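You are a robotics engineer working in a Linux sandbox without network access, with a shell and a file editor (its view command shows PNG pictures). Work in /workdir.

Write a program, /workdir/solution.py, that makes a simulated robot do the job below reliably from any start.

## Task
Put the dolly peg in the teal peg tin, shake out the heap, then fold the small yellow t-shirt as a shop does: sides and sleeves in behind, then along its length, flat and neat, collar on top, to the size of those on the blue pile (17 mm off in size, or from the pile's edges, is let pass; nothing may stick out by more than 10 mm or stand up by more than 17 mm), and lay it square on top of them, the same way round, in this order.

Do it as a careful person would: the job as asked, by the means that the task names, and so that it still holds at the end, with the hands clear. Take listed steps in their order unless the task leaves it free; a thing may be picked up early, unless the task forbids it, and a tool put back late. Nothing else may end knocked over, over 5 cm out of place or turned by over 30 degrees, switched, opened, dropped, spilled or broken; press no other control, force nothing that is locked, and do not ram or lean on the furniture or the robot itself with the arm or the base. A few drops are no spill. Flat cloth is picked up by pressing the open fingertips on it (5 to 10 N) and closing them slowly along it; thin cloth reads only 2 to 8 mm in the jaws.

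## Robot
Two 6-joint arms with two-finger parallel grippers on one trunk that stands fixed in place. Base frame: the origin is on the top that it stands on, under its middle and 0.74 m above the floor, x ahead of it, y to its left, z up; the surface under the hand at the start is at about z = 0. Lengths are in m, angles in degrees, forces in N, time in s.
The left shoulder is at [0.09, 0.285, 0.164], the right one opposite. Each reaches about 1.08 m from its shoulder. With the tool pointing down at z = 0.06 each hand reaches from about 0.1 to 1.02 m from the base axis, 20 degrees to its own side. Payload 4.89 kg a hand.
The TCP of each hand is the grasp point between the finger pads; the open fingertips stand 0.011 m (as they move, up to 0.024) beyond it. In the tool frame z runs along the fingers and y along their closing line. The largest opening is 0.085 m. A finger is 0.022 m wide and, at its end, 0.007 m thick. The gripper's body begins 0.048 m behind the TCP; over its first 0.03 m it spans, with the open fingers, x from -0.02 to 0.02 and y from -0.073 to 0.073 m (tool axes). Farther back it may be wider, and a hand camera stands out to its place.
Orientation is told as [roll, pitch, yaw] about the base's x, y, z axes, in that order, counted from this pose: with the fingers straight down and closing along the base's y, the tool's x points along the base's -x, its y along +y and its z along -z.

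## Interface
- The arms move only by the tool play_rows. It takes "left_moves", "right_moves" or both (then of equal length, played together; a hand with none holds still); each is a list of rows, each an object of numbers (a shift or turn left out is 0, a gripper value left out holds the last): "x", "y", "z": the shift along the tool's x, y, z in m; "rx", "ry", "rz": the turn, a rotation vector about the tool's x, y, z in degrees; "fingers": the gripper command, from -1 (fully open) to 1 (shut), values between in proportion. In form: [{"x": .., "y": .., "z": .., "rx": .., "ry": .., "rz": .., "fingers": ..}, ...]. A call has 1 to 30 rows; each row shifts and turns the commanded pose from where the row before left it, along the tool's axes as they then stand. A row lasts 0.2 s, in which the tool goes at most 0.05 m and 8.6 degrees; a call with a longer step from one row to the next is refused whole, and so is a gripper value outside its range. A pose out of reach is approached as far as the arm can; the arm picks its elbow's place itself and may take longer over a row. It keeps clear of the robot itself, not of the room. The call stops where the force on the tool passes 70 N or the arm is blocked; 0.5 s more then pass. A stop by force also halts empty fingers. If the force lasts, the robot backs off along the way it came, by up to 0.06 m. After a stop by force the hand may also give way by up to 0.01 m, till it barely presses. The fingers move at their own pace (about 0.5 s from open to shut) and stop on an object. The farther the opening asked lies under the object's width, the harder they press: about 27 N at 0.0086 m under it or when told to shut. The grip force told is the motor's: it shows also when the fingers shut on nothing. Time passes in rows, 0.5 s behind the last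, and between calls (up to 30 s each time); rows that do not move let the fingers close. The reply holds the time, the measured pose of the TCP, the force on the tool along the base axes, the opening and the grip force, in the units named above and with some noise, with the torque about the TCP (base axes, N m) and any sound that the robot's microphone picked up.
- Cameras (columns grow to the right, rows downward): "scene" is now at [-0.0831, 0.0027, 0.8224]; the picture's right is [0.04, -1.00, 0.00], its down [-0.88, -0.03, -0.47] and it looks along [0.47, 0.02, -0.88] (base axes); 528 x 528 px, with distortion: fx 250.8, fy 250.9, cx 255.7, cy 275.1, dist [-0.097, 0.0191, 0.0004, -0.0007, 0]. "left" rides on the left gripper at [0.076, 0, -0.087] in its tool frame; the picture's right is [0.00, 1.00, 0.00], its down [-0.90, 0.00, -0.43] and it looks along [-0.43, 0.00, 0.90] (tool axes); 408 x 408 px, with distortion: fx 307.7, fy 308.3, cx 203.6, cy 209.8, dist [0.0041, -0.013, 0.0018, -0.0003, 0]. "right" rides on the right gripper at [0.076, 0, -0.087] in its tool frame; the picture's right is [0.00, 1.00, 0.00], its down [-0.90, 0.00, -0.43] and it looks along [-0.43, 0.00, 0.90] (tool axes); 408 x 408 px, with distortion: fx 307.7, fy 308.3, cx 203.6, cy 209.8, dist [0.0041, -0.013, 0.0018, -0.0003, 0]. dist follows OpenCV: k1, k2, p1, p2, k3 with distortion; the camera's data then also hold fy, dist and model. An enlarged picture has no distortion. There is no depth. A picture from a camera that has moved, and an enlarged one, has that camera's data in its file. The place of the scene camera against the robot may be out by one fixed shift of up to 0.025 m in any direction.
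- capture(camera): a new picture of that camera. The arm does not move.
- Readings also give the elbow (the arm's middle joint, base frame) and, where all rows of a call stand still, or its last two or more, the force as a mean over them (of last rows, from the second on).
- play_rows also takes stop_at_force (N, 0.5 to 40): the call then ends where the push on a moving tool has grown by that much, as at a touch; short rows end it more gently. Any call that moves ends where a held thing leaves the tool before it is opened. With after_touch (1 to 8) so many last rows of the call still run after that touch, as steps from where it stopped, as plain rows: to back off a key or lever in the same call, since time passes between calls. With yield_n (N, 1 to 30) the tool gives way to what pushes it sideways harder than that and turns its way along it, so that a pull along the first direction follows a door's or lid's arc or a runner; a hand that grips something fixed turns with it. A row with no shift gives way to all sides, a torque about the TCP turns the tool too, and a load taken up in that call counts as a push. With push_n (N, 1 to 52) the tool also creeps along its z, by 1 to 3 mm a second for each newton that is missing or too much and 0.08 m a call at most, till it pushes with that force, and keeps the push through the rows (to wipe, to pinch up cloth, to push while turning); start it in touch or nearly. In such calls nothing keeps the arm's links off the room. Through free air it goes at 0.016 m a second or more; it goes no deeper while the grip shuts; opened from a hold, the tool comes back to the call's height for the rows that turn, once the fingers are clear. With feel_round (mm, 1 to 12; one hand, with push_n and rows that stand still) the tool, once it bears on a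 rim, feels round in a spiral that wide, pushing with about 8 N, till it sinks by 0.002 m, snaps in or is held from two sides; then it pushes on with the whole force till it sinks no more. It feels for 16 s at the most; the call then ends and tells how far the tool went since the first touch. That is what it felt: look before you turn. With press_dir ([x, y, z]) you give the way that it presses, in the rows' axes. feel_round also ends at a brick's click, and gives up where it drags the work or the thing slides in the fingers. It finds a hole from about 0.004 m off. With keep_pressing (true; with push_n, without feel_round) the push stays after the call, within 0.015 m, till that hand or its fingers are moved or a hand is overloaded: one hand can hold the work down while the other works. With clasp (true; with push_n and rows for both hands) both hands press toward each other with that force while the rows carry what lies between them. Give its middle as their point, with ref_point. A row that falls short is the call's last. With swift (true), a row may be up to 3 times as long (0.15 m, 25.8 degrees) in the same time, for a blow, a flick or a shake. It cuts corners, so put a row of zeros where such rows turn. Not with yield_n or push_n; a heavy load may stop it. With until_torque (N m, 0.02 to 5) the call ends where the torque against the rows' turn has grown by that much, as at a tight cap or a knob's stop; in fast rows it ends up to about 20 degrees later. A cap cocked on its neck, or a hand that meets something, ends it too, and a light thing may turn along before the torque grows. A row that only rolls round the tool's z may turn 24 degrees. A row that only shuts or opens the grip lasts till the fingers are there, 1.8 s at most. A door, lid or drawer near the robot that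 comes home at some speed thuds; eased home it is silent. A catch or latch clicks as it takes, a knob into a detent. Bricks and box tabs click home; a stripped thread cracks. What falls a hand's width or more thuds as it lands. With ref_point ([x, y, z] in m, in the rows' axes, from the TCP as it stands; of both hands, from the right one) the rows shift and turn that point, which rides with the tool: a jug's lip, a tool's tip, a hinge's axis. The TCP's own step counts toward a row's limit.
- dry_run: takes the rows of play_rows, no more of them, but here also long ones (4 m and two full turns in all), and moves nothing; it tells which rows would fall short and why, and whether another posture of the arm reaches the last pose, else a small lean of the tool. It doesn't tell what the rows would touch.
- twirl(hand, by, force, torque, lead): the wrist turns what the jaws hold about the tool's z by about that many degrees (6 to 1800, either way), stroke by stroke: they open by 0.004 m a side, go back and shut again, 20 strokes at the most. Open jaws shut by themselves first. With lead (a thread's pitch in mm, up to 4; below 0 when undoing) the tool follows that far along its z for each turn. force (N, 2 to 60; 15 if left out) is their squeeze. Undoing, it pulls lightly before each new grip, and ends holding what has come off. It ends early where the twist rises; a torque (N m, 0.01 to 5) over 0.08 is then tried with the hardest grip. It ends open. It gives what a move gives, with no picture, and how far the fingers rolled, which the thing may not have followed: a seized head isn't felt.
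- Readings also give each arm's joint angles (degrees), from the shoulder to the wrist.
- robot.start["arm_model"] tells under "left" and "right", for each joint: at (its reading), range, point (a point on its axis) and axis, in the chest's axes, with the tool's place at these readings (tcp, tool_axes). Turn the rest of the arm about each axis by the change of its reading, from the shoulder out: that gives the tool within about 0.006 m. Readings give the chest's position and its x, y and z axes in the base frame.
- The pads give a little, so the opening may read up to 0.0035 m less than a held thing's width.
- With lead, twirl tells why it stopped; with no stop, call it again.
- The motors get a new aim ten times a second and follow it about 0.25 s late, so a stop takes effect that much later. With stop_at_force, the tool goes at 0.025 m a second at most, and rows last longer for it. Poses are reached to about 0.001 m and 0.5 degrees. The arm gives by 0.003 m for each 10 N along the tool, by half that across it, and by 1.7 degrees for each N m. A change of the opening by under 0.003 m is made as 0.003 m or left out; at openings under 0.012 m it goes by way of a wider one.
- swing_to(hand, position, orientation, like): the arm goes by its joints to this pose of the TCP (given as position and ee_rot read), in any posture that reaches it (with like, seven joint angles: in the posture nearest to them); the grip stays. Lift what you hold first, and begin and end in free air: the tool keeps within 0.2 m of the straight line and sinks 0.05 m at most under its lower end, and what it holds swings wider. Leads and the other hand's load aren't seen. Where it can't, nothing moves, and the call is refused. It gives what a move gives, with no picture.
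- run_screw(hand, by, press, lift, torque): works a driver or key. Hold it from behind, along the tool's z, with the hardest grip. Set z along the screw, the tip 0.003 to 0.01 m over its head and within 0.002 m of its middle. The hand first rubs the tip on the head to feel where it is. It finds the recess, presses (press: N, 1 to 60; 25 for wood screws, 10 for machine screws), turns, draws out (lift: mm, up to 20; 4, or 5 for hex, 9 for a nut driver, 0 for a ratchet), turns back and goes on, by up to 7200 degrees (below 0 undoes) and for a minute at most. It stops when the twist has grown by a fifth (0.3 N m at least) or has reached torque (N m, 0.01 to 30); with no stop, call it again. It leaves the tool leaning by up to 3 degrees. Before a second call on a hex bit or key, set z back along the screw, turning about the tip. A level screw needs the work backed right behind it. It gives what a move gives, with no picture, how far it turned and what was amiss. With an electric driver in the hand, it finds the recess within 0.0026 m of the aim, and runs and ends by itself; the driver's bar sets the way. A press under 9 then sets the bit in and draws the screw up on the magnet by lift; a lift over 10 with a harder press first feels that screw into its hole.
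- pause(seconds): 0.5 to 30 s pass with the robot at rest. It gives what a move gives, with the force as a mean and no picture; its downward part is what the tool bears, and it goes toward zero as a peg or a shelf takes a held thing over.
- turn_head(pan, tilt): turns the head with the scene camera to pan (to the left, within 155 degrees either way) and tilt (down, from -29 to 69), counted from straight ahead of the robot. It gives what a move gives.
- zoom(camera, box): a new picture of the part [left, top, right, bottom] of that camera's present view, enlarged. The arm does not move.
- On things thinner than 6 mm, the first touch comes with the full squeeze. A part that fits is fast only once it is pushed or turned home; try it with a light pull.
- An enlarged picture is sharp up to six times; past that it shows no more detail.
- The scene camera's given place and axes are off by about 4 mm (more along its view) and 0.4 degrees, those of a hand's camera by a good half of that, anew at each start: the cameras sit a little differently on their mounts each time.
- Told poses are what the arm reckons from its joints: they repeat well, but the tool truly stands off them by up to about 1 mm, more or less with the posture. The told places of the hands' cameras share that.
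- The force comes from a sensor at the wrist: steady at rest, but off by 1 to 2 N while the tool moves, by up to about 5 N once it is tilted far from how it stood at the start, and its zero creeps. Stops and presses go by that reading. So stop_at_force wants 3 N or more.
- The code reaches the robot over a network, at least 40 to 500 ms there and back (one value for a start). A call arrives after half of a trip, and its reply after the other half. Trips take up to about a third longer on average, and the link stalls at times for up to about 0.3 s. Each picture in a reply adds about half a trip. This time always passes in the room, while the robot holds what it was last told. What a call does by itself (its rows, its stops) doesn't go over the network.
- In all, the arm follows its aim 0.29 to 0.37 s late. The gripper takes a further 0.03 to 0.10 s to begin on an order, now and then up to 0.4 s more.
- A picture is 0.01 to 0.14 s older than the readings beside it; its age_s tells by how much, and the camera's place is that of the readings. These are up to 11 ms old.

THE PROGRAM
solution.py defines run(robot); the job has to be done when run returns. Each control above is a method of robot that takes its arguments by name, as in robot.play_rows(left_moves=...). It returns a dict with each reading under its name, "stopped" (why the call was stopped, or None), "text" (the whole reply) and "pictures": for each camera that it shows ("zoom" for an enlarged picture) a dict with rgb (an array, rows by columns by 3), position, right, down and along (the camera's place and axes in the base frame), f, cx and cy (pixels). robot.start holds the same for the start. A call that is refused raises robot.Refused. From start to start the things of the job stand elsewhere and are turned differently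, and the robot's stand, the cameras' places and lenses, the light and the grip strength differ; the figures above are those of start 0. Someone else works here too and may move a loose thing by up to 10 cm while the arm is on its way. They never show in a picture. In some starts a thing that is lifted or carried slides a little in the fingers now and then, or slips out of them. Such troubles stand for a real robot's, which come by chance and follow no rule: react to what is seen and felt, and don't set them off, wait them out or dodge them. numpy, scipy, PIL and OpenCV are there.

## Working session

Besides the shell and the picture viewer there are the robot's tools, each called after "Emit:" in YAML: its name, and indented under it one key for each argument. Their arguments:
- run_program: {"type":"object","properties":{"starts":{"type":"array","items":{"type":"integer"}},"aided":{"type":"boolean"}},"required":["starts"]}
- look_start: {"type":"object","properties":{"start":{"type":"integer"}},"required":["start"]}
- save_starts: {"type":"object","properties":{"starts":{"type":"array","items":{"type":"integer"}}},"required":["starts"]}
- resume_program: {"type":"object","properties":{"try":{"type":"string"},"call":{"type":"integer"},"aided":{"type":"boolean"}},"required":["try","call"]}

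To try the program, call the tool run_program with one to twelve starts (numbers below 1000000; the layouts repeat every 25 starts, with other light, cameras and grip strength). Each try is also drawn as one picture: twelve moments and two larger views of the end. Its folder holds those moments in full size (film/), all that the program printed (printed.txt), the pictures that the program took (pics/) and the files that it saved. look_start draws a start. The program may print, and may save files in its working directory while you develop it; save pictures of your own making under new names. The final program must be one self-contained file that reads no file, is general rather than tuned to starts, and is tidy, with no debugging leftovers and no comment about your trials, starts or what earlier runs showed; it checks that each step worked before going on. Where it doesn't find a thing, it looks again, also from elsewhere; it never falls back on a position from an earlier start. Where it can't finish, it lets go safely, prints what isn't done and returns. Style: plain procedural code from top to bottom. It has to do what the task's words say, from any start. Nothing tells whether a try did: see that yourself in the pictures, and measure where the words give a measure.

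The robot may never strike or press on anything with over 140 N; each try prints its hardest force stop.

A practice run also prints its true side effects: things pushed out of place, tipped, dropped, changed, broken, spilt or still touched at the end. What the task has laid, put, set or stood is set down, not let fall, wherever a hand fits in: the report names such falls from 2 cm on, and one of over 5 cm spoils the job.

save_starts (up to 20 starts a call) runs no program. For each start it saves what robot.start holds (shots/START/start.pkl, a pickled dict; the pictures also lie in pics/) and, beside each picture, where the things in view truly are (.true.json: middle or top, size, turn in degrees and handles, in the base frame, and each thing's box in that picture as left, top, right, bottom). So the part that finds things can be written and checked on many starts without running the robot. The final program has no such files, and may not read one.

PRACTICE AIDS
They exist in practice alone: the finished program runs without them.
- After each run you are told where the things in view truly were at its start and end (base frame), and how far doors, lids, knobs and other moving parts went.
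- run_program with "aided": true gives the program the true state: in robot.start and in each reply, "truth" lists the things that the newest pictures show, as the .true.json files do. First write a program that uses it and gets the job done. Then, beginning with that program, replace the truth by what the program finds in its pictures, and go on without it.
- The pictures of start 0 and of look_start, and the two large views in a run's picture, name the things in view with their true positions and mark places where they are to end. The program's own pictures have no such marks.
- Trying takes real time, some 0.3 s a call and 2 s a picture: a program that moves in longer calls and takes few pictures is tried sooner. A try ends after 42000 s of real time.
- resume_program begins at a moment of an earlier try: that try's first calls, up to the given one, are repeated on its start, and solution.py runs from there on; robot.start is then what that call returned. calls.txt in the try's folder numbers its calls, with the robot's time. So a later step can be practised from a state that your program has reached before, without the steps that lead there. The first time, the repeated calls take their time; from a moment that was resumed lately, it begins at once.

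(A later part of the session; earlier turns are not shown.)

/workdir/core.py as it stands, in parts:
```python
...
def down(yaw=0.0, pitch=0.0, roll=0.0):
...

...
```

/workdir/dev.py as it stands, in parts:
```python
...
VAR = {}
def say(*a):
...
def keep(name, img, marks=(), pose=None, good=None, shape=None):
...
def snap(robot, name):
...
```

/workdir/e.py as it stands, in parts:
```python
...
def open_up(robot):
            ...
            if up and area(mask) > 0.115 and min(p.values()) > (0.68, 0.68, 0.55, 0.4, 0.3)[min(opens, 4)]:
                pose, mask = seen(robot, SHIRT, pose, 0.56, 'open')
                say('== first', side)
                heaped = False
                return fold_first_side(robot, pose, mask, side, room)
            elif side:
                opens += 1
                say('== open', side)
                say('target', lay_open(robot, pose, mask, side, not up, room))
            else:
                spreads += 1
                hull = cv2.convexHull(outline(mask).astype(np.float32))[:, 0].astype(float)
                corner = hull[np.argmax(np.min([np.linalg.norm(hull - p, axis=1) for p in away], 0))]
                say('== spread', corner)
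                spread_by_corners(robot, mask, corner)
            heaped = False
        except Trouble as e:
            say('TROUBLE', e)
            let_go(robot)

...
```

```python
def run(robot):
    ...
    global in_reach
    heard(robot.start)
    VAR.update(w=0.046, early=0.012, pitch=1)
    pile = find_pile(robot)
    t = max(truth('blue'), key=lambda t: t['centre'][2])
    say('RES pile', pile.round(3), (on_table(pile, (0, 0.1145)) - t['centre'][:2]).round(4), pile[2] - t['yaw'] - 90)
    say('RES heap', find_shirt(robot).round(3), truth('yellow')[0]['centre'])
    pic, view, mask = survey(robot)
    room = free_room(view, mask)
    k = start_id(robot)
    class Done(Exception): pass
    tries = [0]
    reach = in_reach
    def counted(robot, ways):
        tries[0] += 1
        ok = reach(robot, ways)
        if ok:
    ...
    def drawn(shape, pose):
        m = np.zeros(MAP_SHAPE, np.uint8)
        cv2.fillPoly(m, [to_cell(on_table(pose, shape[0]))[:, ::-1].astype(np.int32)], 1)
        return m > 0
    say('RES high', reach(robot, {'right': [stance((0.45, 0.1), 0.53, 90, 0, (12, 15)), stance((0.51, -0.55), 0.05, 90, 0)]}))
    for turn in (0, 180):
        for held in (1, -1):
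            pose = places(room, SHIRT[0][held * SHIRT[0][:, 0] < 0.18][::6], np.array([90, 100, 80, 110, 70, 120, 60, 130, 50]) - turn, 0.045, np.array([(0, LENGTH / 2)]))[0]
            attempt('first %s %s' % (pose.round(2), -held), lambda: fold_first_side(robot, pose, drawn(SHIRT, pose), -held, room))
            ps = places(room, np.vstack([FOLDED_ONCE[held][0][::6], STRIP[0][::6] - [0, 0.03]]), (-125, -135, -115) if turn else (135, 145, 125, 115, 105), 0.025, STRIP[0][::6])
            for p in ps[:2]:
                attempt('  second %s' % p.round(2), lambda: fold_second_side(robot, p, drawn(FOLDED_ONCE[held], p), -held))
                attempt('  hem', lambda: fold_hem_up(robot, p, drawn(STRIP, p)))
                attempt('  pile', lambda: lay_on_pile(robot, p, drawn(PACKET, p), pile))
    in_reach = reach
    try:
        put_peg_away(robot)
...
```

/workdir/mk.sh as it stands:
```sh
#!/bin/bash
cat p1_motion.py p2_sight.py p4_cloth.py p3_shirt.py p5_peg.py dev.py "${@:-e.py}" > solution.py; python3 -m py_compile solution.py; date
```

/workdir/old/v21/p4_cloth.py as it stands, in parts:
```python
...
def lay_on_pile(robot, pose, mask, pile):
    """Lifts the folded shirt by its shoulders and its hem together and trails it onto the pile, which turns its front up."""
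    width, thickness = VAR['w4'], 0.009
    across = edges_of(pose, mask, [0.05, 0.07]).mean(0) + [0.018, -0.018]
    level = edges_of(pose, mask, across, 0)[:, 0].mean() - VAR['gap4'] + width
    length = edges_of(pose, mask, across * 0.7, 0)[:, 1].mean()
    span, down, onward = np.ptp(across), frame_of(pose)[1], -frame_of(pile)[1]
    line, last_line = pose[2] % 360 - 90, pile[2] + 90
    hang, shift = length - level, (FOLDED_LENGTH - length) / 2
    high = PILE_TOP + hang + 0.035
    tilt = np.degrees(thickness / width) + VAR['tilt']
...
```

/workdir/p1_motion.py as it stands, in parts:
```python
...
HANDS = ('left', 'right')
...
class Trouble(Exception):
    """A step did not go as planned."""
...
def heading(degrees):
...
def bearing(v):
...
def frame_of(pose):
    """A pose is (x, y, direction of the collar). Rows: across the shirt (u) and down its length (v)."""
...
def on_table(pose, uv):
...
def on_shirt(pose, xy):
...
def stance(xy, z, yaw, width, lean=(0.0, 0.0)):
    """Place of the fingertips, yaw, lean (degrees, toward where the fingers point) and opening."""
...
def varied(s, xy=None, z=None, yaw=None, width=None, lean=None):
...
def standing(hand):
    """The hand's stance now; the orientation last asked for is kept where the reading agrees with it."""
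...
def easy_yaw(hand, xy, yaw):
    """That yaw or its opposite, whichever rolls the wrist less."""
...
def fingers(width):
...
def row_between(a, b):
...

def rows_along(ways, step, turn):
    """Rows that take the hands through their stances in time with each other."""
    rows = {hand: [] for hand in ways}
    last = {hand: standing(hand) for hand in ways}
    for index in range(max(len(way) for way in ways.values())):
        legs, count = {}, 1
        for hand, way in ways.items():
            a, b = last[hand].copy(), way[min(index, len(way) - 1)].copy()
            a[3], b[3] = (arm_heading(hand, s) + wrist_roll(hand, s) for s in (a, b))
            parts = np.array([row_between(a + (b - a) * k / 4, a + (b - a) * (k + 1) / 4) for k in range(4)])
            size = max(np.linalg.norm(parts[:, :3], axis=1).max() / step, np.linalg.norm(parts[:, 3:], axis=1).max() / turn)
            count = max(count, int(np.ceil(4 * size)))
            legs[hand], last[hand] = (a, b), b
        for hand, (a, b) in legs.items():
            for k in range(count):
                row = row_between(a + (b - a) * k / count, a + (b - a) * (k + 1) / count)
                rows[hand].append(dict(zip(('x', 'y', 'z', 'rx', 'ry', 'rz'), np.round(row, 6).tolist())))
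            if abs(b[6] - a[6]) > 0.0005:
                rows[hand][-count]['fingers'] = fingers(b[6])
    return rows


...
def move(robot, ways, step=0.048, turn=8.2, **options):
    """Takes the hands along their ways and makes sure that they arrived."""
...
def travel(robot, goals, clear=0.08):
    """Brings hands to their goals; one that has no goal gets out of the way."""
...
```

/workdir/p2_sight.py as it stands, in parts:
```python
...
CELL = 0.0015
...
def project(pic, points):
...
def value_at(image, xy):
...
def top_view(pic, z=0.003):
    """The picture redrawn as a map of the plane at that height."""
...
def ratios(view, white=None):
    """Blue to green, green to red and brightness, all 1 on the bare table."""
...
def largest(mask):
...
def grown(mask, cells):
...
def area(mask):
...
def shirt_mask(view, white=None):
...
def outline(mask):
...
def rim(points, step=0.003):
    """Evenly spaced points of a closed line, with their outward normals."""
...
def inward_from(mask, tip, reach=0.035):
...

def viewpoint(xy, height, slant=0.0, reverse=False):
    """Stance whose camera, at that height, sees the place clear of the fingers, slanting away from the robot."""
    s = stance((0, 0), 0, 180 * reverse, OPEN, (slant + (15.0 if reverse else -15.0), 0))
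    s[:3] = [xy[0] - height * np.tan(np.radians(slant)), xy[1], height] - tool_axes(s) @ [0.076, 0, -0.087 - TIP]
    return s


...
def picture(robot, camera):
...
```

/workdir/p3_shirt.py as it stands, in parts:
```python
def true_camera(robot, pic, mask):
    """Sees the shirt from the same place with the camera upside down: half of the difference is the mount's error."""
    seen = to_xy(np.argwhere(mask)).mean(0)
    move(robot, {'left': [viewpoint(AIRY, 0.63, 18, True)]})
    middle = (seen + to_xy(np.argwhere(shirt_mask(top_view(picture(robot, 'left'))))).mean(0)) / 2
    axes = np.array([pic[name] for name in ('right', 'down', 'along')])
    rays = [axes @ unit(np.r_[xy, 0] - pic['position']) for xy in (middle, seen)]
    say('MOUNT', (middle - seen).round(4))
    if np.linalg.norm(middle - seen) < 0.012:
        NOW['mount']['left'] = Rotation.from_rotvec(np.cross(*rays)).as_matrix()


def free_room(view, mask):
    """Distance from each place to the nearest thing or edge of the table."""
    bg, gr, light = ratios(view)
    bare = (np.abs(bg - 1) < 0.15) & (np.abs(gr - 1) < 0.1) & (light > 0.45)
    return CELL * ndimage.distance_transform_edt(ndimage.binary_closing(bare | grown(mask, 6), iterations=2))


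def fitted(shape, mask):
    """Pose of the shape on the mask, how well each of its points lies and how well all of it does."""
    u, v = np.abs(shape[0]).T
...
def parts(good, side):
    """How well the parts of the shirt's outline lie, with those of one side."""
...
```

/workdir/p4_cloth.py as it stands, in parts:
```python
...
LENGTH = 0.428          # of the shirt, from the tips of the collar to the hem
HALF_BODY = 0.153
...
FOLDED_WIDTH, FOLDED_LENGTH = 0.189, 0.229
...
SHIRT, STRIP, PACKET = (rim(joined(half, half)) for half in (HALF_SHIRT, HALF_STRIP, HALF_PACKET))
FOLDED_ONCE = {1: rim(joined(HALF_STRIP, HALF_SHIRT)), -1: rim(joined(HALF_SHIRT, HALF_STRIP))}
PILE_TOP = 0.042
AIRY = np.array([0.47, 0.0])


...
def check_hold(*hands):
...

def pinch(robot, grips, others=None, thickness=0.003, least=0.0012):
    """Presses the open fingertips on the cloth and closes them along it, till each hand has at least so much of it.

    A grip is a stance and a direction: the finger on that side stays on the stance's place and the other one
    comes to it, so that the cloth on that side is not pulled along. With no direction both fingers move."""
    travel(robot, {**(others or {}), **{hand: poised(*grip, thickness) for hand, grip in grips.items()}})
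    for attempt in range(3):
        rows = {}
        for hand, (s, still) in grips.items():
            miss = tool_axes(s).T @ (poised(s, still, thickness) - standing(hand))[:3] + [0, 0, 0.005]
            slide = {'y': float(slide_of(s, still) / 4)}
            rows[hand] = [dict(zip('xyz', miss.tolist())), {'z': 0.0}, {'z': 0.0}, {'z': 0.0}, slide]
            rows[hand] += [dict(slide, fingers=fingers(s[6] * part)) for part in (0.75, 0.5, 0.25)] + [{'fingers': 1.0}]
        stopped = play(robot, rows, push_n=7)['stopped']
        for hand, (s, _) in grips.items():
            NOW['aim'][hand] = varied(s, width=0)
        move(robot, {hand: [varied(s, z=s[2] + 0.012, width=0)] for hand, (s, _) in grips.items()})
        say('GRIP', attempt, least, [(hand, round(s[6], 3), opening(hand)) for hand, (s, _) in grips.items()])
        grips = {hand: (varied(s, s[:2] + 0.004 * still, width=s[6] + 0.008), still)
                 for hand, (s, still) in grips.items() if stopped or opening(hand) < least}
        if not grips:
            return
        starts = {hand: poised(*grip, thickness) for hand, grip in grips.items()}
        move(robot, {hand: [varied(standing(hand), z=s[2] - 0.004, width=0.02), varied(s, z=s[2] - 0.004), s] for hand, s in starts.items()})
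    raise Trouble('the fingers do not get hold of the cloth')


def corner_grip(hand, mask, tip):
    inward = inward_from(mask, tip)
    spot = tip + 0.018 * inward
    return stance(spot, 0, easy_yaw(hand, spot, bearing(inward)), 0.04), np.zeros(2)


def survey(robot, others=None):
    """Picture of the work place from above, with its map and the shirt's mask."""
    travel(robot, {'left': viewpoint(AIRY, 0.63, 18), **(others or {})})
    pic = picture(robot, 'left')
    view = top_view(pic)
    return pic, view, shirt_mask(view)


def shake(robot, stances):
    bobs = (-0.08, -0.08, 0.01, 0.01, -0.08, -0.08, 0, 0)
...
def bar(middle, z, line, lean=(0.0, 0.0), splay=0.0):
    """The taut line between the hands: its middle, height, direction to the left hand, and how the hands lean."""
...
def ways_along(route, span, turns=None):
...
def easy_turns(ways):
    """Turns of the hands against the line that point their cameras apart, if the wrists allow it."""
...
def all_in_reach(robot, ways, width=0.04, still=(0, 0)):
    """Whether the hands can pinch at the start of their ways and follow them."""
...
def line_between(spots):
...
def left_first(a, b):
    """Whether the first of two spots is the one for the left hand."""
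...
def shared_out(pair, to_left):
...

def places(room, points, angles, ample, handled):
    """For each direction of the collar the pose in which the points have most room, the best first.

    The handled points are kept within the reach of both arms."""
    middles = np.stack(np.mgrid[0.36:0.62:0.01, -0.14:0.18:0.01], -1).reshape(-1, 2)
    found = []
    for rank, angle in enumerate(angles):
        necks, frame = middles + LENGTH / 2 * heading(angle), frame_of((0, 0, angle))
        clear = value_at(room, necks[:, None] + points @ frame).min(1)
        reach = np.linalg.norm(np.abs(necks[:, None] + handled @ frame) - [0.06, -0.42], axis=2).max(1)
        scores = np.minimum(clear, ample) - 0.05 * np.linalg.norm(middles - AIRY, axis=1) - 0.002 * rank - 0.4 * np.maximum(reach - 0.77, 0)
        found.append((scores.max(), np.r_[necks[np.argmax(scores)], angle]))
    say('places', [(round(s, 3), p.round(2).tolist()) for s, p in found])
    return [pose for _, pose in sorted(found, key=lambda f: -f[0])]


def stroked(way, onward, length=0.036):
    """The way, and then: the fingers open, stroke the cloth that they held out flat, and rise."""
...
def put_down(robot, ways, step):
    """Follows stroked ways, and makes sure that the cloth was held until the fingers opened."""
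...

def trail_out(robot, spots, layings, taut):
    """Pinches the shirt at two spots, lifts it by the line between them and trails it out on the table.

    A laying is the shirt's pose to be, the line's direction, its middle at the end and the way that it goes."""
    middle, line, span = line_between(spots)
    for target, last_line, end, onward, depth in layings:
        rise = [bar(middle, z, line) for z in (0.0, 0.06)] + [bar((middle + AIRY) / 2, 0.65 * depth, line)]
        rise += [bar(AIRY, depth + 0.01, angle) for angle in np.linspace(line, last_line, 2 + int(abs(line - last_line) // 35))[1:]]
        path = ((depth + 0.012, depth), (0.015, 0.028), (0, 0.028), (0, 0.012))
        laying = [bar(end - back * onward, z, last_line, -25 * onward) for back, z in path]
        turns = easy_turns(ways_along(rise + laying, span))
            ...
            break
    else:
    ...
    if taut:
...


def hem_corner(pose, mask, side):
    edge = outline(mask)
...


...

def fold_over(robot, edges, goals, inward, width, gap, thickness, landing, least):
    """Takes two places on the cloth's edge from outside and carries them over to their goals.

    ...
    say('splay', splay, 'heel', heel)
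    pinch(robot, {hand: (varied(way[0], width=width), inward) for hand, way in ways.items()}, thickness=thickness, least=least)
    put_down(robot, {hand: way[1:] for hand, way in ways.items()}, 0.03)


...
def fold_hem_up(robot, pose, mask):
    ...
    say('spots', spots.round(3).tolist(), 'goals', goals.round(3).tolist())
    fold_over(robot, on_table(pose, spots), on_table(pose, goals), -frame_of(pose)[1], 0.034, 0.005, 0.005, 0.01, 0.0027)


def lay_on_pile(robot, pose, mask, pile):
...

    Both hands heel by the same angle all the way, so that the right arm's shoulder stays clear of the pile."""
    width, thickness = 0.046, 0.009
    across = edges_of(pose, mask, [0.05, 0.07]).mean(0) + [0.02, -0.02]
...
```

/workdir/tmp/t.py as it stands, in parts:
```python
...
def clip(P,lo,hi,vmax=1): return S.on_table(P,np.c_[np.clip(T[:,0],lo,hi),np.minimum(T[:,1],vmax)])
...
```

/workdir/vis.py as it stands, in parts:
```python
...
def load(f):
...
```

View /workdir/tmp/a.png

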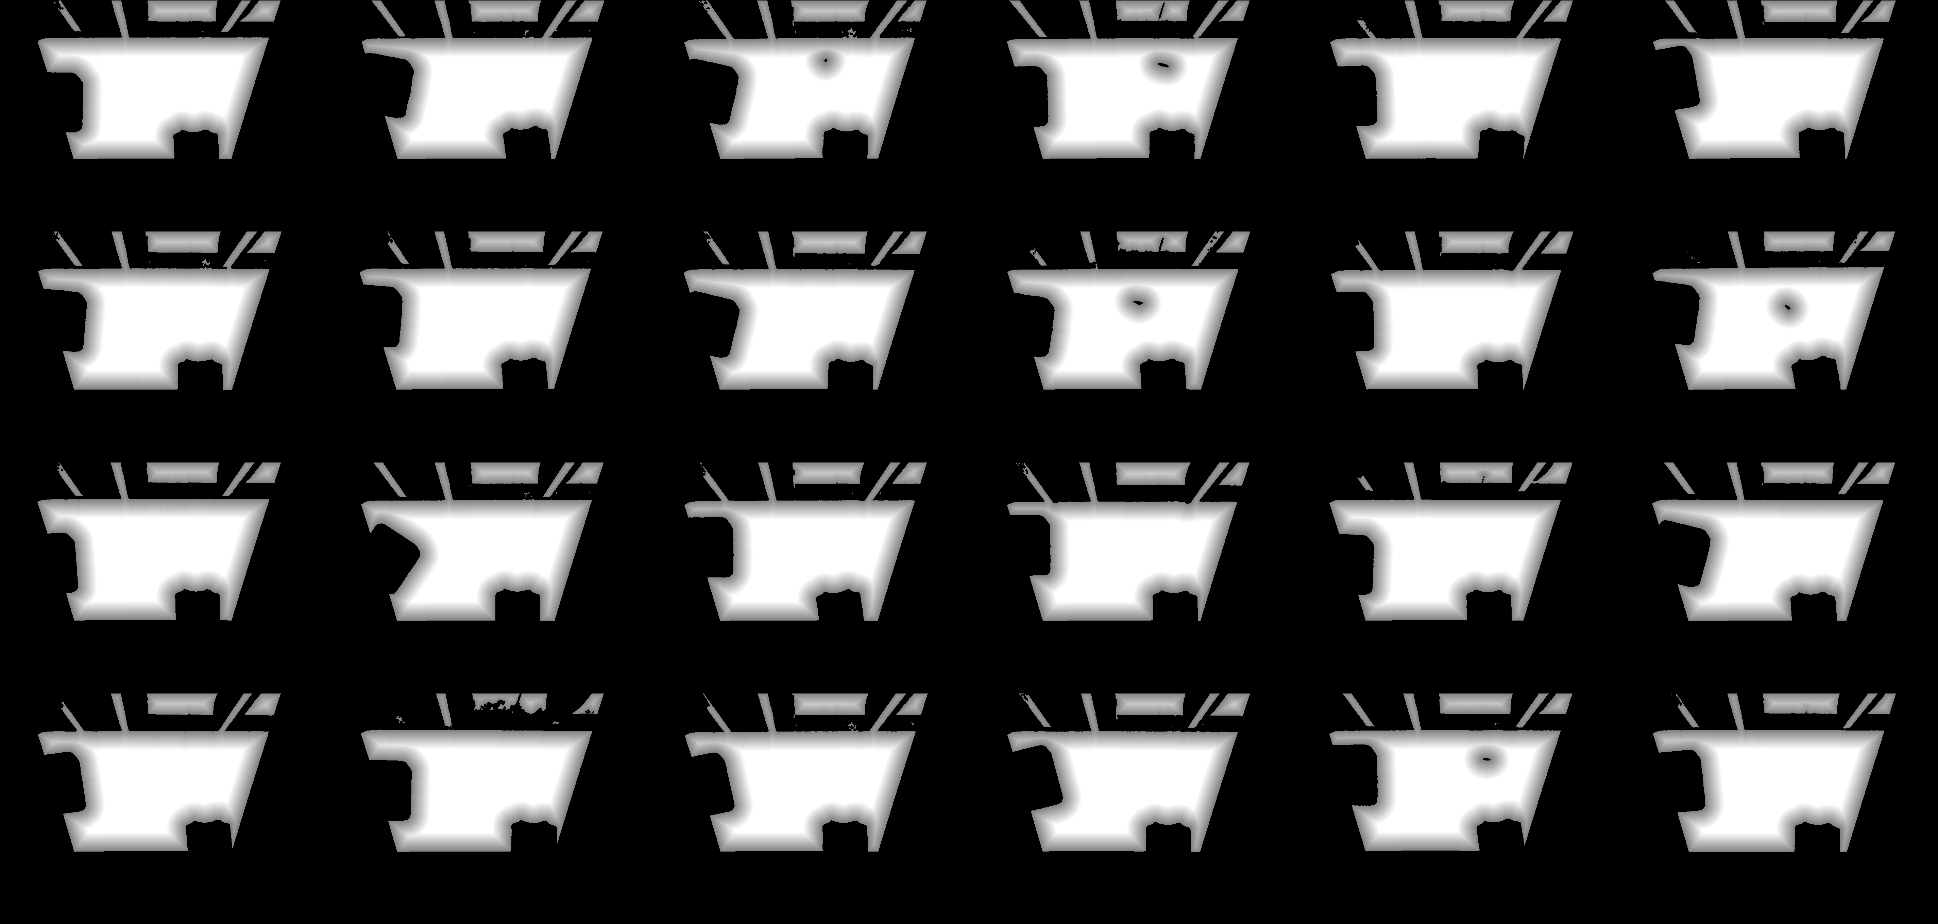

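```bash
cd /workdir && for s in 15 22; do echo "--- $s"; grep -A22 '^across' runs/025_start$s/log.txt | grep -v 'TRUTH\|dry:' | cut -c1-190 | head -16; done; grep -h 'dry:' runs/025_start15/log.txt | tail -12 | cut -c1-200; for s in 0 5; do grep -A5 '^across' runs/021_start$s/log.txt | grep -v 'TRUTH' | cut -c1-190; done
```

```text
--- 15
across [-0.077  0.075] level 0.049 length 0.227
splay 3 heel 26
  t=258.0 l [0.25, -0.1454, 0.0398] [12, -29, -40] w=0.0493 F=[-3.3, 4.2, 13.3] r [0.3774, -0.2328, 0.0344] [-12, 23, 142] w=0.0465 F=[0.0, -1.6, -0.4] 
  t=263.5 l [0.2693, -0.1291, 0.0282] [13, -28, -40] w=0.0000 F=[-0.8, -0.1, 7.6] r [0.3972, -0.2122, 0.0304] [-12, 23, 142] w=0.0063 F=[-0.9, -0.2, 6.4] 
  t=264.4 l [0.2623, -0.1269, 0.0347] [13, -28, -40] w=0.0000 F=[0.9, -0.6, 1.3] r [0.3906, -0.2121, 0.035] [-12, 23, 142] w=0.0059 F=[1.0, -1.7, -0.3] 
GRIP 0 0.0045 [('left', np.float64(0.046), 0.0), ('right', np.float64(0.046), 0.0059)]
  t=265.7 l [0.2497, -0.146, 0.0363] [13, -28, -40] w=0.0539 F=[2.4, 1.3, 2.3] 
  t=269.7 l [0.2723, -0.1259, 0.0321] [13, -28, -40] w=0.0018 F=[-0.7, -1.0, 6.2] 
  t=270.6 l [0.2654, -0.1237, 0.035] [13, -28, -40] w=0.0018 F=[0.9, -0.2, 1.7] 
GRIP 1 0.0045 [('left', np.float64(0.054), 0.0018)]
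  t=271.9 l [0.2499, -0.1461, 0.0368] [13, -28, -40] w=0.0619 F=[1.8, 0.3, 1.3] 
  t=279.2 l [0.2758, -0.1232, 0.0302] [13, -28, -40] w=0.0063 F=[0.3, -0.1, 9.1] 
  t=280.0 l [0.2675, -0.1198, 0.0344] [13, -28, -40] w=0.0063 F=[2.0, -0.7, 1.4] 
GRIP 2 0.0045 [('left', np.float64(0.062), 0.0063)]
  t=285.2 l [0.3337, -0.1787, 0.286] [0, -29, -97] w=0.0049 F=[-1.3, -0.4, -0.7] r [0.3156, -0.3296, 0.2858] [0, 23, 83] w=0.0059 F=[-0.6, 0.4, -0.2] 
  t=291.5 l [0.2971, -0.1716, 0.0871] [-43, -22, -78] w=0.0049 F=[-2.0, 0.3, -0.7] r [0.2797, -0.3266, 0.0872] [42, 18, 98] w=0.0056 F=[-0.7, 1.1, -0.1] 
--- 22
across [-0.073  0.071] level 0.060 length 0.226
splay 3 heel 26
  t=411.0 l [0.2499, -0.1342, 0.0376] [13, -29, -46] w=0.0464 F=[-3.9, 2.9, 4.5] r [0.3686, -0.2284, 0.038] [-12, 23, 136] w=0.0461 F=[4.7, -0.6, 11.6]  stops so far: 1, the hardest at 70 N
  t=418.5 l [0.2719, -0.1199, 0.0314] [13, -28, -46] w=0.0023 F=[-1.9, 2.6, 6.4] r [0.3797, -0.2113, 0.0334] [-12, 23, 136] w=0.0072 F=[-2.2, -1.1, 6.9]  stops so far: 1, the hardest at 70 N
  t=419.6 l [0.2678, -0.1175, 0.0342] [13, -28, -46] w=0.0023 F=[-1.0, 1.2, -0.2] r [0.3796, -0.2101, 0.0357] [-12, 23, 136] w=0.0072 F=[-0.9, -1.6, 2.1]  stops so far: 1, the hardest at 70 
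GRIP 0 0.0045 [('left', np.float64(0.046), 0.0023), ('right', np.float64(0.046), 0.0072)]
  t=421.1 l [0.2515, -0.1344, 0.0364] [13, -28, -46] w=0.0540 F=[-0.5, 3.3, -0.8]  stops so far: 1, the hardest at 70 N
  t=425.8 l [0.276, -0.1178, 0.0306] [13, -28, -46] w=0.0029 F=[-2.6, 1.9, 6.2]  stops so far: 1, the hardest at 70 N
  t=426.9 l [0.2693, -0.1143, 0.0344] [13, -28, -46] w=0.0029 F=[-0.2, 0.9, -0.7]  stops so far: 1, the hardest at 70 N
GRIP 1 0.0045 [('left', np.float64(0.054), 0.0029)]
  t=428.6 l [0.2522, -0.1351, 0.0375] [13, -28, -46] w=0.0619 F=[0.4, 3.2, -1.0]  stops so far: 1, the hardest at 70 N
  t=432.9 l [0.2794, -0.1153, 0.0312] [13, -28, -46] w=0.0029 F=[-2.4, 1.5, 4.5]  stops so far: 1, the hardest at 70 N
  t=434.1 l [0.271, -0.1112, 0.0351] [13, -28, -46] w=0.0029 F=[-0.5, 0.5, -0.3]  stops so far: 1, the hardest at 70 N
GRIP 2 0.0045 [('left', np.float64(0.062), 0.0029)]
  t=435.8 l [0.2526, -0.1344, 0.0379] [13, -28, -46] w=0.0700 F=[0.0, 3.0, -1.0]  stops so far: 1, the hardest at 70 N
FAILED the fingers do not get hold of the cloth
   dry: every row is in reach
   dry: every row is in reach
   dry: left hand would fall short: row 12, 13, 14, 15 (row 12: the arm would meet the robot's body; short by 0.041 m and 0.0 degrees; another posture of the arm reaches the last
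   dry: left hand would fall short: row 12, 13, 14 (row 12: the arm would meet the robot's body; short by 0.013 m and 0.0 degrees; another posture of the arm reaches the last pos
   dry: every row is in reach
   dry: every row is in reach
   dry: every row is in reach
   dry: every row is in reach
   dry: every row is in reach
   dry: right hand would fall short: row 11, 12, 13 (row 11: the arm would meet the robot's body; short by 0.148 m and 19.0 degrees; another posture of the arm reaches the last p
   dry: every row is in reach
across [-0.086  0.082] level 0.052 length 0.232
   dry: right hand would fall short: row 10, 11, 12 (row 10: the arm would meet the robot's body; short by 0.02 m and 0.0 degrees; another posture of the arm reaches the last pose)
   dry: every row is in reach
splay 10 12
  t=175.2 l [0.3391, -0.0881, 0.036] [11, -10, -35] w=0.0460 F=[1.4, 1.3, 3.0] r [0.4839, -0.1853, 0.035] [-11, -10, 147] w=0.0464 F=[0.3, 0.0, 1.0] 
  t=182.5 l [0.3548, -0.0696, 0.0313] [11, -10, -35] w=0.0082 F=[-2.4, 0.8, 7.0] r [0.4976, -0.1634, 0.0296] [-11, -10, 147] w=0.0086 F=[-0.4, -0.8, 7.2] 
across [-0.08   0.081] level 0.066 length 0.231
   dry: right hand would fall short: row 9, 10, 11, 12 (row 9: the arm would meet the robot's body; short by 0.012 m and 0.0 degrees; another posture of the arm reaches the last pose)
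   dry: right hand would fall short: row 10, 11, 12 (row 10: the arm would meet the robot's body; short by 0.018 m and 0.0 degrees; another posture of the arm reaches the last pose)
   dry: right hand would fall short: row 11, 12 (row 11: the arm would meet the robot's body; short by 0.179 m and 21.0 degrees; another posture of the arm reaches the last pose)
   dry: every row is in reach
splay 10 32
```

```bash
cd /workdir && cat > tmp/st.py <<'E'
import sys,os,glob,pickle,re,ast,time; sys.path.insert(0,'/workdir'); os.chdir('/workdir')
import numpy as np, cv2, solution as S
from scipy import ndimage
def relief(pics, pose, base):
    uv = np.stack(np.mgrid[-125:125, -20:260], -1) / 1000
    xy = S.on_table(pose, uv)
    levels = base + np.arange(-0.004, 0.075, 0.0015)
    greys = []
    for pic in pics:
        g = np.log(pic['rgb'][..., :2].sum(2, dtype=np.float32) + 10)
        greys.append(cv2.GaussianBlur(g, (0, 0), 1.0) - cv2.GaussianBlur(g, (0, 0), 6))
    match = []
    for z in levels:
        px = [S.project(pic, np.dstack([xy, np.full(xy.shape[:2], z)])) for pic in pics]
        a, b = (cv2.remap(g, p[..., 0], p[..., 1], cv2.INTER_LINEAR) for g, p in zip(greys, px))
        ab, aa, bb = (cv2.GaussianBlur(v, (0, 0), 3) for v in (a * b, a * a, b * b))
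        match.append(cv2.GaussianBlur(ab / np.sqrt(aa * bb + 1e-12), (0, 0), 3))
    match=np.array(match)
    return levels[match.argmax(0)] - base, match.max(0), xy
if __name__=='__main__':
  rows=[]
  for d in sys.argv[1:]:
    L=open(f'runs/{d}/log.txt').read()
    for f in sorted(glob.glob(f'runs/{d}/d*B.pkl')):
        n=int(f.split('/')[-1][1:3]); name=f.split('_')[-1][:-5]
        if name=='strip': continue
        A=pickle.load(open(f'runs/{d}/d{n-1:02d}_{name}.pkl','rb')); B=pickle.load(open(f,'rb'))['pic']
        pose=np.array(ast.literal_eval(re.findall(r'PROFILE %s (\[[^\]]+\])'%name,L)[0])); base=0.042*('end' in name)
        t0=time.time(); h,m,xy=relief([A['pic'],B],pose,base)
        px=S.project(A['pic'],np.dstack([xy,h+base])); rgb=cv2.remap(A['pic']['rgb'],px[...,0],px[...,1],1)
        bg,gr,l=S.ratios(rgb,A['pic']['white']); on=ndimage.binary_erosion(bg<0.6,iterations=4)
        tz=[t['top_z'] for t in A['truth'] if 'yellow' in t['name']]
        print(d,name,'t %.1f'%(time.time()-t0),'pct',np.percentile(h[on],[5,25,50,75,95,99,100]).round(3),'match',np.percentile(m[on],[5,50]).round(2),'truth',np.array(tz)-base)
        rows.append(np.hstack([rgb[...,::-1],cv2.applyColorMap(np.clip(h/0.06*255,0,255).astype('u1'),cv2.COLORMAP_JET)*(on[...,None]*0.7+0.3)]).astype('u1'))
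  while len(rows)%3: rows.append(rows[0]*0)
  cv2.imwrite('tmp/a.png',np.vstack([np.hstack(rows[i:i+3]) for i in range(0,len(rows),3)]))
E
python3 tmp/st.py 025_start12 025_start15 025_start22
```

```text
025_start12 packet t 0.2 pct [0.012 0.023 0.026 0.034 0.042 0.047 0.048] match [0.76 0.93] truth [0.05]
025_start15 packet t 0.2 pct [0.017 0.022 0.026 0.032 0.038 0.042 0.044] match [0.81 0.94] truth [0.051]
025_start15 end t 0.2 pct [0.014 0.022 0.028 0.032 0.04  0.044 0.061] match [0.74 0.92] truth [0.05]
025_start22 packet t 0.2 pct [0.018 0.023 0.028 0.034 0.041 0.044 0.046] match [0.81 0.94] truth [0.05]
```

View /workdir/tmp/a.png

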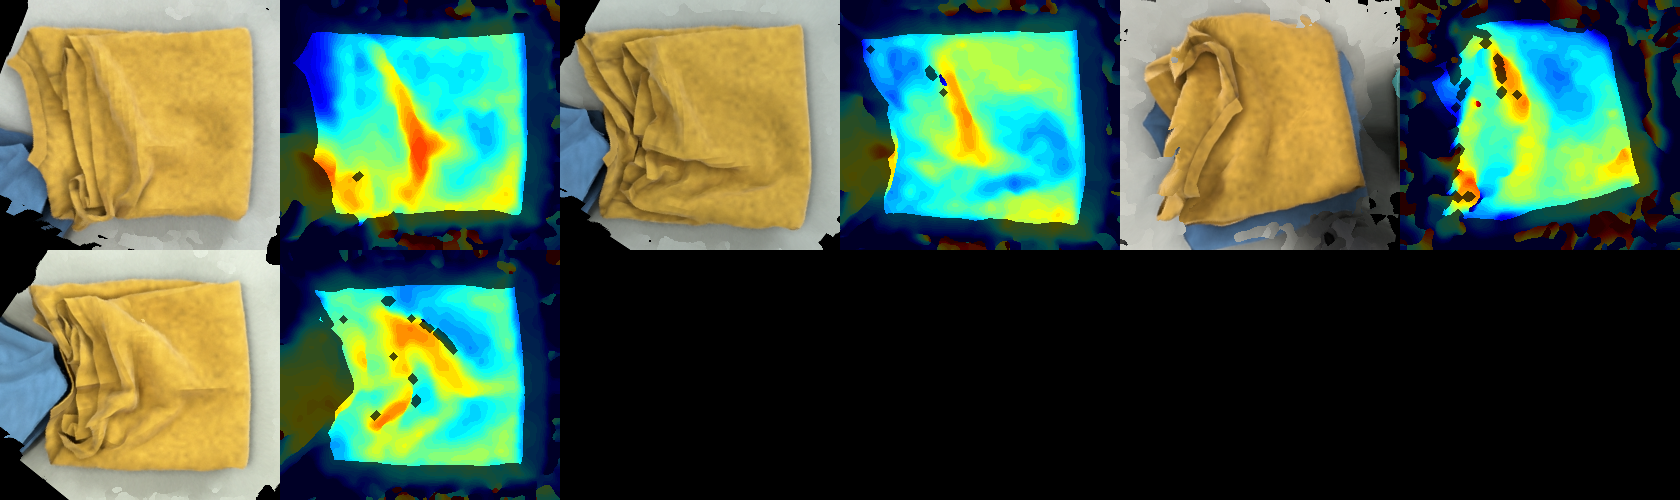

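```bash
cd /workdir && mkdir -p old/v25 && cp p?_*.py e.py dev.py ghost.py old/v25/
python3 - <<'E'
import re
s=open('p4_cloth.py').read()
def sub(name,new,nxt):
    global s
    a=s.index('def %s('%name); b=s.index('def %s('%nxt)
    s=s[:a]+(new.strip('\n')+'\n\n\n' if new.strip() else '')+s[b:]
s=s.replace("PILE_TOP = 0.042\nAIRY = np.array([0.47, 0.0])\n","""SPREAD = rim(np.array([(-0.03, -0.04), (0.27, 0.09), (0.27, 0.34), (-0.03, 0.47)]))
PILE_TOP = 0.042
AIRY = np.array([0.47, 0.0])        # over the free middle of the table
OVERVIEW = (0.445, 0.0), 0.63, 18
""")
s=s.replace("def pinch(robot, grips, others=None, thickness=0.003, least=0.0012):","def pinch(robot, grips, others=None, thickness=0.003, least=0.0012, curl=0):")
s=s.replace("""            rows[hand] += [dict(slide, fingers=fingers(s[6] * part)) for part in (0.75, 0.5, 0.25)] + [{'fingers': 1.0}]
""","""            closing = row_between(s, varied(s, lean=s[4:6] + curl / 3 * still)) + [0, slide['y'], 0, 0, 0, 0]
            rows[hand] += [dict(as_row(closing), fingers=fingers(s[6] * part)) for part in (0.75, 0.5, 0.25)] + [{'fingers': 1.0}]
""")
sub('corner_grip','''
def spot_within(mask, corner):
    return corner + 0.018 * inward_from(mask, corner)
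''','survey')
sub('survey','''
def survey(robot, others=None):
    """Picture of the work place from above, with the shirt's mask and the room round it."""
    travel(robot, {'left': viewpoint(*OVERVIEW), **(others or {})})
    pic = picture(robot, 'left')
    view = top_view(pic)
    mask = shirt_mask(view)
    return pic, mask, free_room(view, mask)
''','shake')
sub('spread_by_corners','','bar')
sub('places','''
def places(room, points, angles, ample, handled):
    """For each direction of the collar the pose in which the points have most room, the best first.

    The handled points are kept within the reach of both arms."""
    middles = np.stack(np.mgrid[0.36:0.62:0.01, -0.14:0.18:0.01], -1).reshape(-1, 2)
    found = []
    for rank, angle in enumerate(angles):
        necks, frame = middles + LENGTH / 2 * heading(angle), frame_of((0, 0, angle))
        clear = value_at(room, necks[:, None] + points @ frame).min(1)
        reach = np.linalg.norm(np.abs(necks[:, None] + handled @ frame) - [0.06, -0.42], axis=2).max(1)
        scores = np.minimum(clear, ample) - 0.05 * np.linalg.norm(middles - AIRY, axis=1) - 0.002 * rank - 0.4 * np.maximum(reach - 0.77, 0)
        if clear[np.argmax(scores)] > -0.01:
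            found.append((scores.max(), np.r_[necks[np.argmax(scores)], angle]))
    say('places', [(round(s, 3), p.round(2).tolist()) for s, p in found])
    return [pose for _, pose in sorted(found, key=lambda f: -f[0])]
''','stroked')
sub('trail_out','''
def plan_trail(robot, spots, layings, depth, longest, leans):
    """The first of the layings that the arms can do, with the routes of the line between the hands up and down.

    A laying is the shirt's pose to be, the line's middle at the end and the way that it goes."""
    middle, line, _ = line_between(spots)
    for target, end, onward in layings:
        rise = [bar(middle, z, line) for z in (0.0, 0.06)] + [bar((middle + AIRY) / 2, 0.65 * depth, line)]
        rise += [bar(AIRY, depth + 0.01, angle) for angle in np.linspace(line, target[2], 2 + int(abs(line - target[2]) // 35))[1:]]
        for lean in leans:
            path = ((depth + 0.02, depth, 25), (depth - 0.08, depth - 0.11, 25), (0.015, 0.028, lean), (0, 0.028, lean), (0, 0.012, lean))
            fall = [bar(end - back * onward, z, target[2], -by * onward) for back, z, by in path]
            turns = easy_turns(ways_along(rise + fall, longest))
            ways = ways_along(rise[:1] + rise[2:] + fall[:2] + fall[-1:], longest + 0.01, turns)
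            if all_in_reach(robot, {hand: stroked(way, onward, 0.055) for hand, way in ways.items()}):
                return target, onward, rise, fall, turns
    raise Trouble('the hands cannot reach all the way with the shirt')


def trail_out(robot, spots, layings, depth, longest=None, leans=(25, 8), holding=None):
    """Pinches the shirt at two spots, lifts it by the line between them and trails it out on the table.

    It hangs so deep; where a longest span is given it is drawn taut first. A hand may be holding its spot already."""
    span = line_between(spots)[2]
    target, onward, rise, fall, turns = plan_trail(robot, spots, layings, depth, longest or span, leans)
    width, least = (0.04, 0.0012) if longest else (0.046, 0.0027)
    grips = {hand: (varied(way[0], width=width), np.zeros(2)) for hand, way in ways_along(rise, span, turns).items() if hand not in (holding or {})}
    pinch(robot, grips, holding, least=least)
    move(robot, ways_along(rise[1:], span, turns))
    check_hold(*HANDS)
    if longest:
        move(robot, ways_along(rise[-1:], longest + 0.04, turns), step=0.005, stop_at_force=3)
        span = np.linalg.norm((standing('left') - standing('right'))[:2]) - 0.01
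    else:
        span += 0.004
    snap(robot, 'hang')
    put_down(robot, {hand: stroked(way, onward, 0.045) for hand, way in ways_along(fall, span, turns).items()}, 0.045)
    return target


def spread(robot, mask, room, corner):
    """Lays the shirt out between a corner and the end farthest from it; unless that lies free, it is hung out first."""
    far = farthest(corners_of(mask), room, [corner])
    pair, holding = (spot_within(mask, far), spot_within(mask, corner)), None
    if np.linalg.norm(far - corner) > 0.45:
        spots = shared_out(pair, left_first(*pair))
    else:
        grip = stance(pair[1], 0, easy_yaw('right', pair[1], bearing(pair[1] - corner)), 0.04)
        pinch(robot, {'right': (grip, np.zeros(2))})
        high, held = stance((0.47, 0.09), 0.53, 90, 0, (12, 15)), stance((0.55, -0.53), 0.05, 90, 0)
        move(robot, {'right': [varied(grip, (grip[:2] + high[:2]) / 2, 0.22, width=0), high, held]})
        check_hold('right')
        holding = {'right': held}
        pic, mask, room = survey(robot, holding)
        spots = {'left': spot_within(mask, farthest(outline(mask), room, [held[:2]])), 'right': held[:2]}
        keep('trail', top_view(pic), [spots['left']])
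    targets = places(room, SPREAD[0][::6], (148, 142, 154, 135), 0.02, np.array([(0.15, LENGTH / 2)]))
    trail_out(robot, spots, [(t, on_table(t, (0, LENGTH / 2)), -frame_of(t)[0]) for t in targets], 0.29, 0.49, (5,), holding)
''','hem_corner')
sub('lay_open','''
def lay_open(robot, pose, mask, room, side, flip):
    """Lifts the shirt by the shoulder and the hem's corner of one side and trails it out, turned over if asked."""
    edge = outline(mask)
    top = edge[np.argmin(np.linalg.norm(edge - on_table(pose, (side * 0.133, 0.045)), axis=1))]
    spots = {'left': top + 0.018 * frame_of(pose)[1], 'right': spot_within(mask, hem_corner(pose, mask, side))}
    held = -side if flip else side
    points = SHIRT[0][held * SHIRT[0][:, 0] < 0.18][::6]
    targets = places(room, points, (110, 100, 120, 90, 130, 80), 0.04, np.array([(0, LENGTH / 2)]))
    trail_out(robot, spots, [(t, on_table(t, (held * 0.128, 0.235)), held * frame_of(t)[0]) for t in targets], 0.385, 0.38)
''','fold_first_side')
sub('fold_first_side','''
def fold_first_side(robot, pose, mask, room, side):
    """Lifts the open shirt, front up, along one fold, so that this side drops behind, and trails it out front down."""
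    half = FOLDED_WIDTH / 2 - 0.0025
    corner = on_shirt(pose, hem_corner(pose, mask, side))
    spots = {'left': on_table(pose, (side * half, 0.046)), 'right': on_table(pose, corner - [side * (HALF_BODY - half + 0.007), 0.015])}
    points = np.vstack([FOLDED_ONCE[-side][0][::6], STRIP[0][::6] - [0, 0.03]])
    targets = places(room, points, (135, 125, 145, 115, 105), 0.025, STRIP[0][::6])
    return trail_out(robot, spots, [(t, on_table(t, (-side * (half - 0.02), 0.229)), -side * frame_of(t)[0]) for t in targets], 0.335)
''','fold_over')
s=s.replace("def fold_over(robot, edges, goals, inward, width, gap, thickness, landing, least):","def fold_over(robot, edges, goals, inward, width, gap, thickness, landing, least, curl=0):")
s=s.replace("thickness=thickness, least=least)\n    put_down","thickness=thickness, least=least, curl=curl)\n    snap(robot, 'pinched')\n    put_down")
s=s.replace("-frame_of(pose)[1], 0.034, 0.005, 0.005, 0.01, 0.0027)","-frame_of(pose)[1], VAR['w3'], 0.005, 0.005, 0.01, 0.0027, VAR['curl'])")
s=s.replace("width, thickness = 0.046, 0.009","width, thickness = VAR['w4'], 0.009")
open('p4_cloth.py','w').write(s)

s=open('p1_motion.py').read()
s=s.replace('''def rows_along(''','''def as_row(numbers):
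    return dict(zip(('x', 'y', 'z', 'rx', 'ry', 'rz'), np.round(numbers, 6).tolist()))


def rows_along(''')
s=s.replace('''                row = row_between(a + (b - a) * k / count, a + (b - a) * (k + 1) / count)
                rows[hand].append(dict(zip(('x', 'y', 'z', 'rx', 'ry', 'rz'), np.round(row, 6).tolist())))
''','''                rows[hand].append(as_row(row_between(a + (b - a) * k / count, a + (b - a) * (k + 1) / count)))
''')
open('p1_motion.py','w').write(s)

s=open('p2_sight.py').read()
s=s.replace('''def viewpoint(''','''def corners_of(mask):
    return cv2.approxPolyDP(cv2.convexHull(outline(mask).astype(np.float32)), 0.012, True)[:, 0].astype(float)


def farthest(points, room, places):
    """The one of the points that lies farthest from those places and leaves room for the fingers."""
    gaps = np.min([np.linalg.norm(points - place, axis=1) for place in places], 0)
    return points[np.argmax(gaps - 10 * np.maximum(0.03 - value_at(room, points), 0))]


def viewpoint(''')
open('p2_sight.py','w').write(s)

s=open('p3_shirt.py').read()
s=s.replace("viewpoint(AIRY, 0.63, 18, True)","viewpoint(*OVERVIEW, True)")
sub('free_room','''
def free_room(view, mask):
    """Distance from each place to the nearest other thing or edge of the table; below zero beyond that."""
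    bg, gr, light = ratios(view)
    bare = (np.abs(bg - 1) < 0.15) & (np.abs(gr - 1) < 0.1) & (light > 0.45)
    labels, _ = ndimage.label(~largest(ndimage.binary_closing(bare | grown(mask, 6), iterations=2)))
    taken = (labels > 0) & (np.bincount(labels.ravel())[labels] * CELL ** 2 > 0.002)
    return CELL * (ndimage.distance_transform_edt(~taken) - ndimage.distance_transform_edt(taken))
''','fitted')
open('p3_shirt.py','w').write(s)
E
./mk.sh; cat > tmp/acc.py <<'E'
import sys,os,glob,pickle; sys.path.insert(0,'/workdir'); os.chdir('/workdir')
import numpy as np, solution as S
out=[]
for run in sys.argv[1:]:
 for f in sorted(glob.glob(f'runs/{run}_*/d*_fit.pkl')):
    d=pickle.load(open(f,'rb')); t=[t for t in d['truth'] if 'yellow' in t['name']]
    if not t: continue
    t=t[0]; view=S.top_view(d['pic']); mask=S.shirt_mask(view)
    if S.area(mask)<0.055 or S.area(mask)>0.112: continue
    pose,good,score=S.fitted(S.SHIRT,mask)
    ne=np.linalg.norm(S.on_table(pose,(0,0.012))-t['neck'][:2])
    side=max((1,-1),key=lambda k:S.parts(good,k)['shoulder']+S.parts(good,k)['sleeve']+S.parts(good,k)['flank'])
    s='%s sc %.2f A %.3f nk %.2f err %3.0f |'%((f[6:8]+'_'+f[14:-8]).ljust(10),score,S.area(mask),S.parts(good,1)['neck'],ne*1000)
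    p=S.parts(good,side); c=S.hem_corner(pose,mask,side); uv=S.on_shirt(pose,c)*[side,1]
    e=min(np.linalg.norm(c-np.array(o[:2])) for o in t['own_corners'][:2])
    s+=' sh %.2f sl %.2f fl %.2f uv %4.0f %3.0f e %3.0f'%(p['shoulder'],p['sleeve'],p['flank'],uv[0]*1000,uv[1]*1000,e*1000)
    out.append((score,s))
for sc,s in sorted(out):
    if 0.31<sc<0.53: print(s)
E
python3 tmp/acc.py 021 025
```

```text
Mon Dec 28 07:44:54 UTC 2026
25_17/d23  sc 0.31 A 0.057 nk 0.16 err 131 | sh 0.44 sl 0.79 fl 0.00 uv  188 194 e 236
25_12/d31  sc 0.32 A 0.063 nk 0.56 err 169 | sh 0.96 sl 0.62 fl 0.00 uv  208 173 e 125
21_2/d05   sc 0.33 A 0.099 nk 0.00 err 198 | sh 0.00 sl 0.47 fl 0.91 uv  149 422 e  28
25_17/d20  sc 0.33 A 0.081 nk 0.50 err 261 | sh 0.86 sl 0.42 fl 0.00 uv  228 143 e  11
21_3/d05   sc 0.34 A 0.095 nk 0.96 err   1 | sh 0.75 sl 0.01 fl 0.22 uv  125 287 e  31
25_17/d17  sc 0.34 A 0.065 nk 0.71 err 196 | sh 0.50 sl 0.08 fl 0.71 uv  150 374 e 354
21_2/d11   sc 0.34 A 0.062 nk 0.46 err  42 | sh 0.93 sl 0.91 fl 0.02 uv   83 414 e  12
21_3/d11   sc 0.35 A 0.067 nk 0.70 err 188 | sh 0.96 sl 0.46 fl 0.00 uv  222 152 e 342
21_3/d14   sc 0.35 A 0.096 nk 0.30 err 203 | sh 0.96 sl 0.81 fl 0.41 uv  157 406 e 299
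25_13/d13  sc 0.35 A 0.098 nk 0.31 err 214 | sh 0.83 sl 0.80 fl 0.38 uv  164 409 e 267
25_13/d16  sc 0.36 A 0.073 nk 0.71 err 159 | sh 0.74 sl 0.50 fl 0.00 uv  234 172 e 328
21_6/d05   sc 0.38 A 0.096 nk 0.82 err   6 | sh 0.94 sl 0.49 fl 0.27 uv  129 309 e  40
21_6/d08   sc 0.38 A 0.088 nk 0.88 err  11 | sh 0.95 sl 0.29 fl 0.01 uv  -26 385 e  59
21_7/d05   sc 0.39 A 0.103 nk 0.28 err 215 | sh 0.93 sl 0.85 fl 0.31 uv  150 403 e 287
25_23/d11  sc 0.39 A 0.073 nk 0.44 err  34 | sh 0.94 sl 0.92 fl 0.09 uv  106 426 e   6
25_13/d22  sc 0.40 A 0.078 nk 0.52 err  28 | sh 0.89 sl 0.71 fl 0.08 uv  144 302 e  92
25_20/d23  sc 0.40 A 0.105 nk 0.63 err  16 | sh 0.93 sl 0.39 fl 0.74 uv  141 413 e  10
25_22/d23  sc 0.45 A 0.104 nk 0.51 err  16 | sh 0.68 sl 0.78 fl 0.89 uv  142 434 e   2
25_23/d26  sc 0.45 A 0.108 nk 0.63 err   8 | sh 0.74 sl 0.74 fl 0.96 uv  147 440 e   7
25_19/d11  sc 0.45 A 0.074 nk 0.73 err   9 | sh 0.93 sl 0.96 fl 0.11 uv  116 430 e   6
25_12/d11  sc 0.47 A 0.081 nk 0.80 err   8 | sh 0.86 sl 0.76 fl 0.80 uv  143 405 e   7
21_10/d05  sc 0.47 A 0.108 nk 0.87 err   5 | sh 0.91 sl 0.29 fl 0.40 uv  148 323 e  17
21_1/d05   sc 0.47 A 0.085 nk 0.85 err   4 | sh 0.90 sl 0.66 fl 0.81 uv  142 413 e   8
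21_3/d08   sc 0.48 A 0.091 nk 0.91 err   9 | sh 0.88 sl 0.82 fl 0.02 uv  250 126 e 319
25_14/d29  sc 0.48 A 0.085 nk 0.89 err   6 | sh 0.78 sl 0.35 fl 0.63 uv  174 389 e  15
25_21/d23  sc 0.48 A 0.103 nk 0.77 err   3 | sh 0.81 sl 0.75 fl 0.92 uv  139 439 e   1
25_14/d14  sc 0.48 A 0.093 nk 0.68 err   3 | sh 0.83 sl 0.79 fl 0.95 uv  159 430 e   6
21_5/d08   sc 0.49 A 0.087 nk 0.79 err   9 | sh 0.93 sl 0.80 fl 0.63 uv  172 392 e   7
25_14/d26  sc 0.49 A 0.101 nk 0.68 err  12 | sh 0.97 sl 0.69 fl 0.95 uv  146 432 e  29
25_14/d11  sc 0.50 A 0.084 nk 0.66 err   3 | sh 0.90 sl 0.93 fl 0.89 uv  147 426 e  11
25_20/d38  sc 0.50 A 0.106 nk 0.72 err   3 | sh 0.80 sl 0.79 fl 0.94 uv  145 438 e   5
25_16/d23  sc 0.50 A 0.105 nk 0.80 err   6 | sh 0.89 sl 0.80 fl 0.72 uv  127 439 e   5
25_23/d14  sc 0.51 A 0.103 nk 0.77 err  12 | sh 0.89 sl 0.84 fl 0.00 uv  207 169 e 256
25_22/d26  sc 0.51 A 0.090 nk 0.84 err   8 | sh 0.89 sl 0.73 fl 0.14 uv  196 407 e   4
25_20/d26  sc 0.52 A 0.093 nk 0.82 err   9 | sh 0.98 sl 0.81 fl 0.55 uv  169 407 e  10
25_22/d11  sc 0.52 A 0.085 nk 0.80 err   7 | sh 0.88 sl 0.72 fl 0.91 uv  148 406 e   5
25_17/d14  sc 0.52 A 0.080 nk 0.93 err   5 | sh 0.97 sl 0.91 fl 0.32 uv  146 339 e  64
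21_5/d18   sc 0.52 A 0.077 nk 0.91 err   2 | sh 0.94 sl 0.95 fl 0.30 uv  178 433 e   7
```

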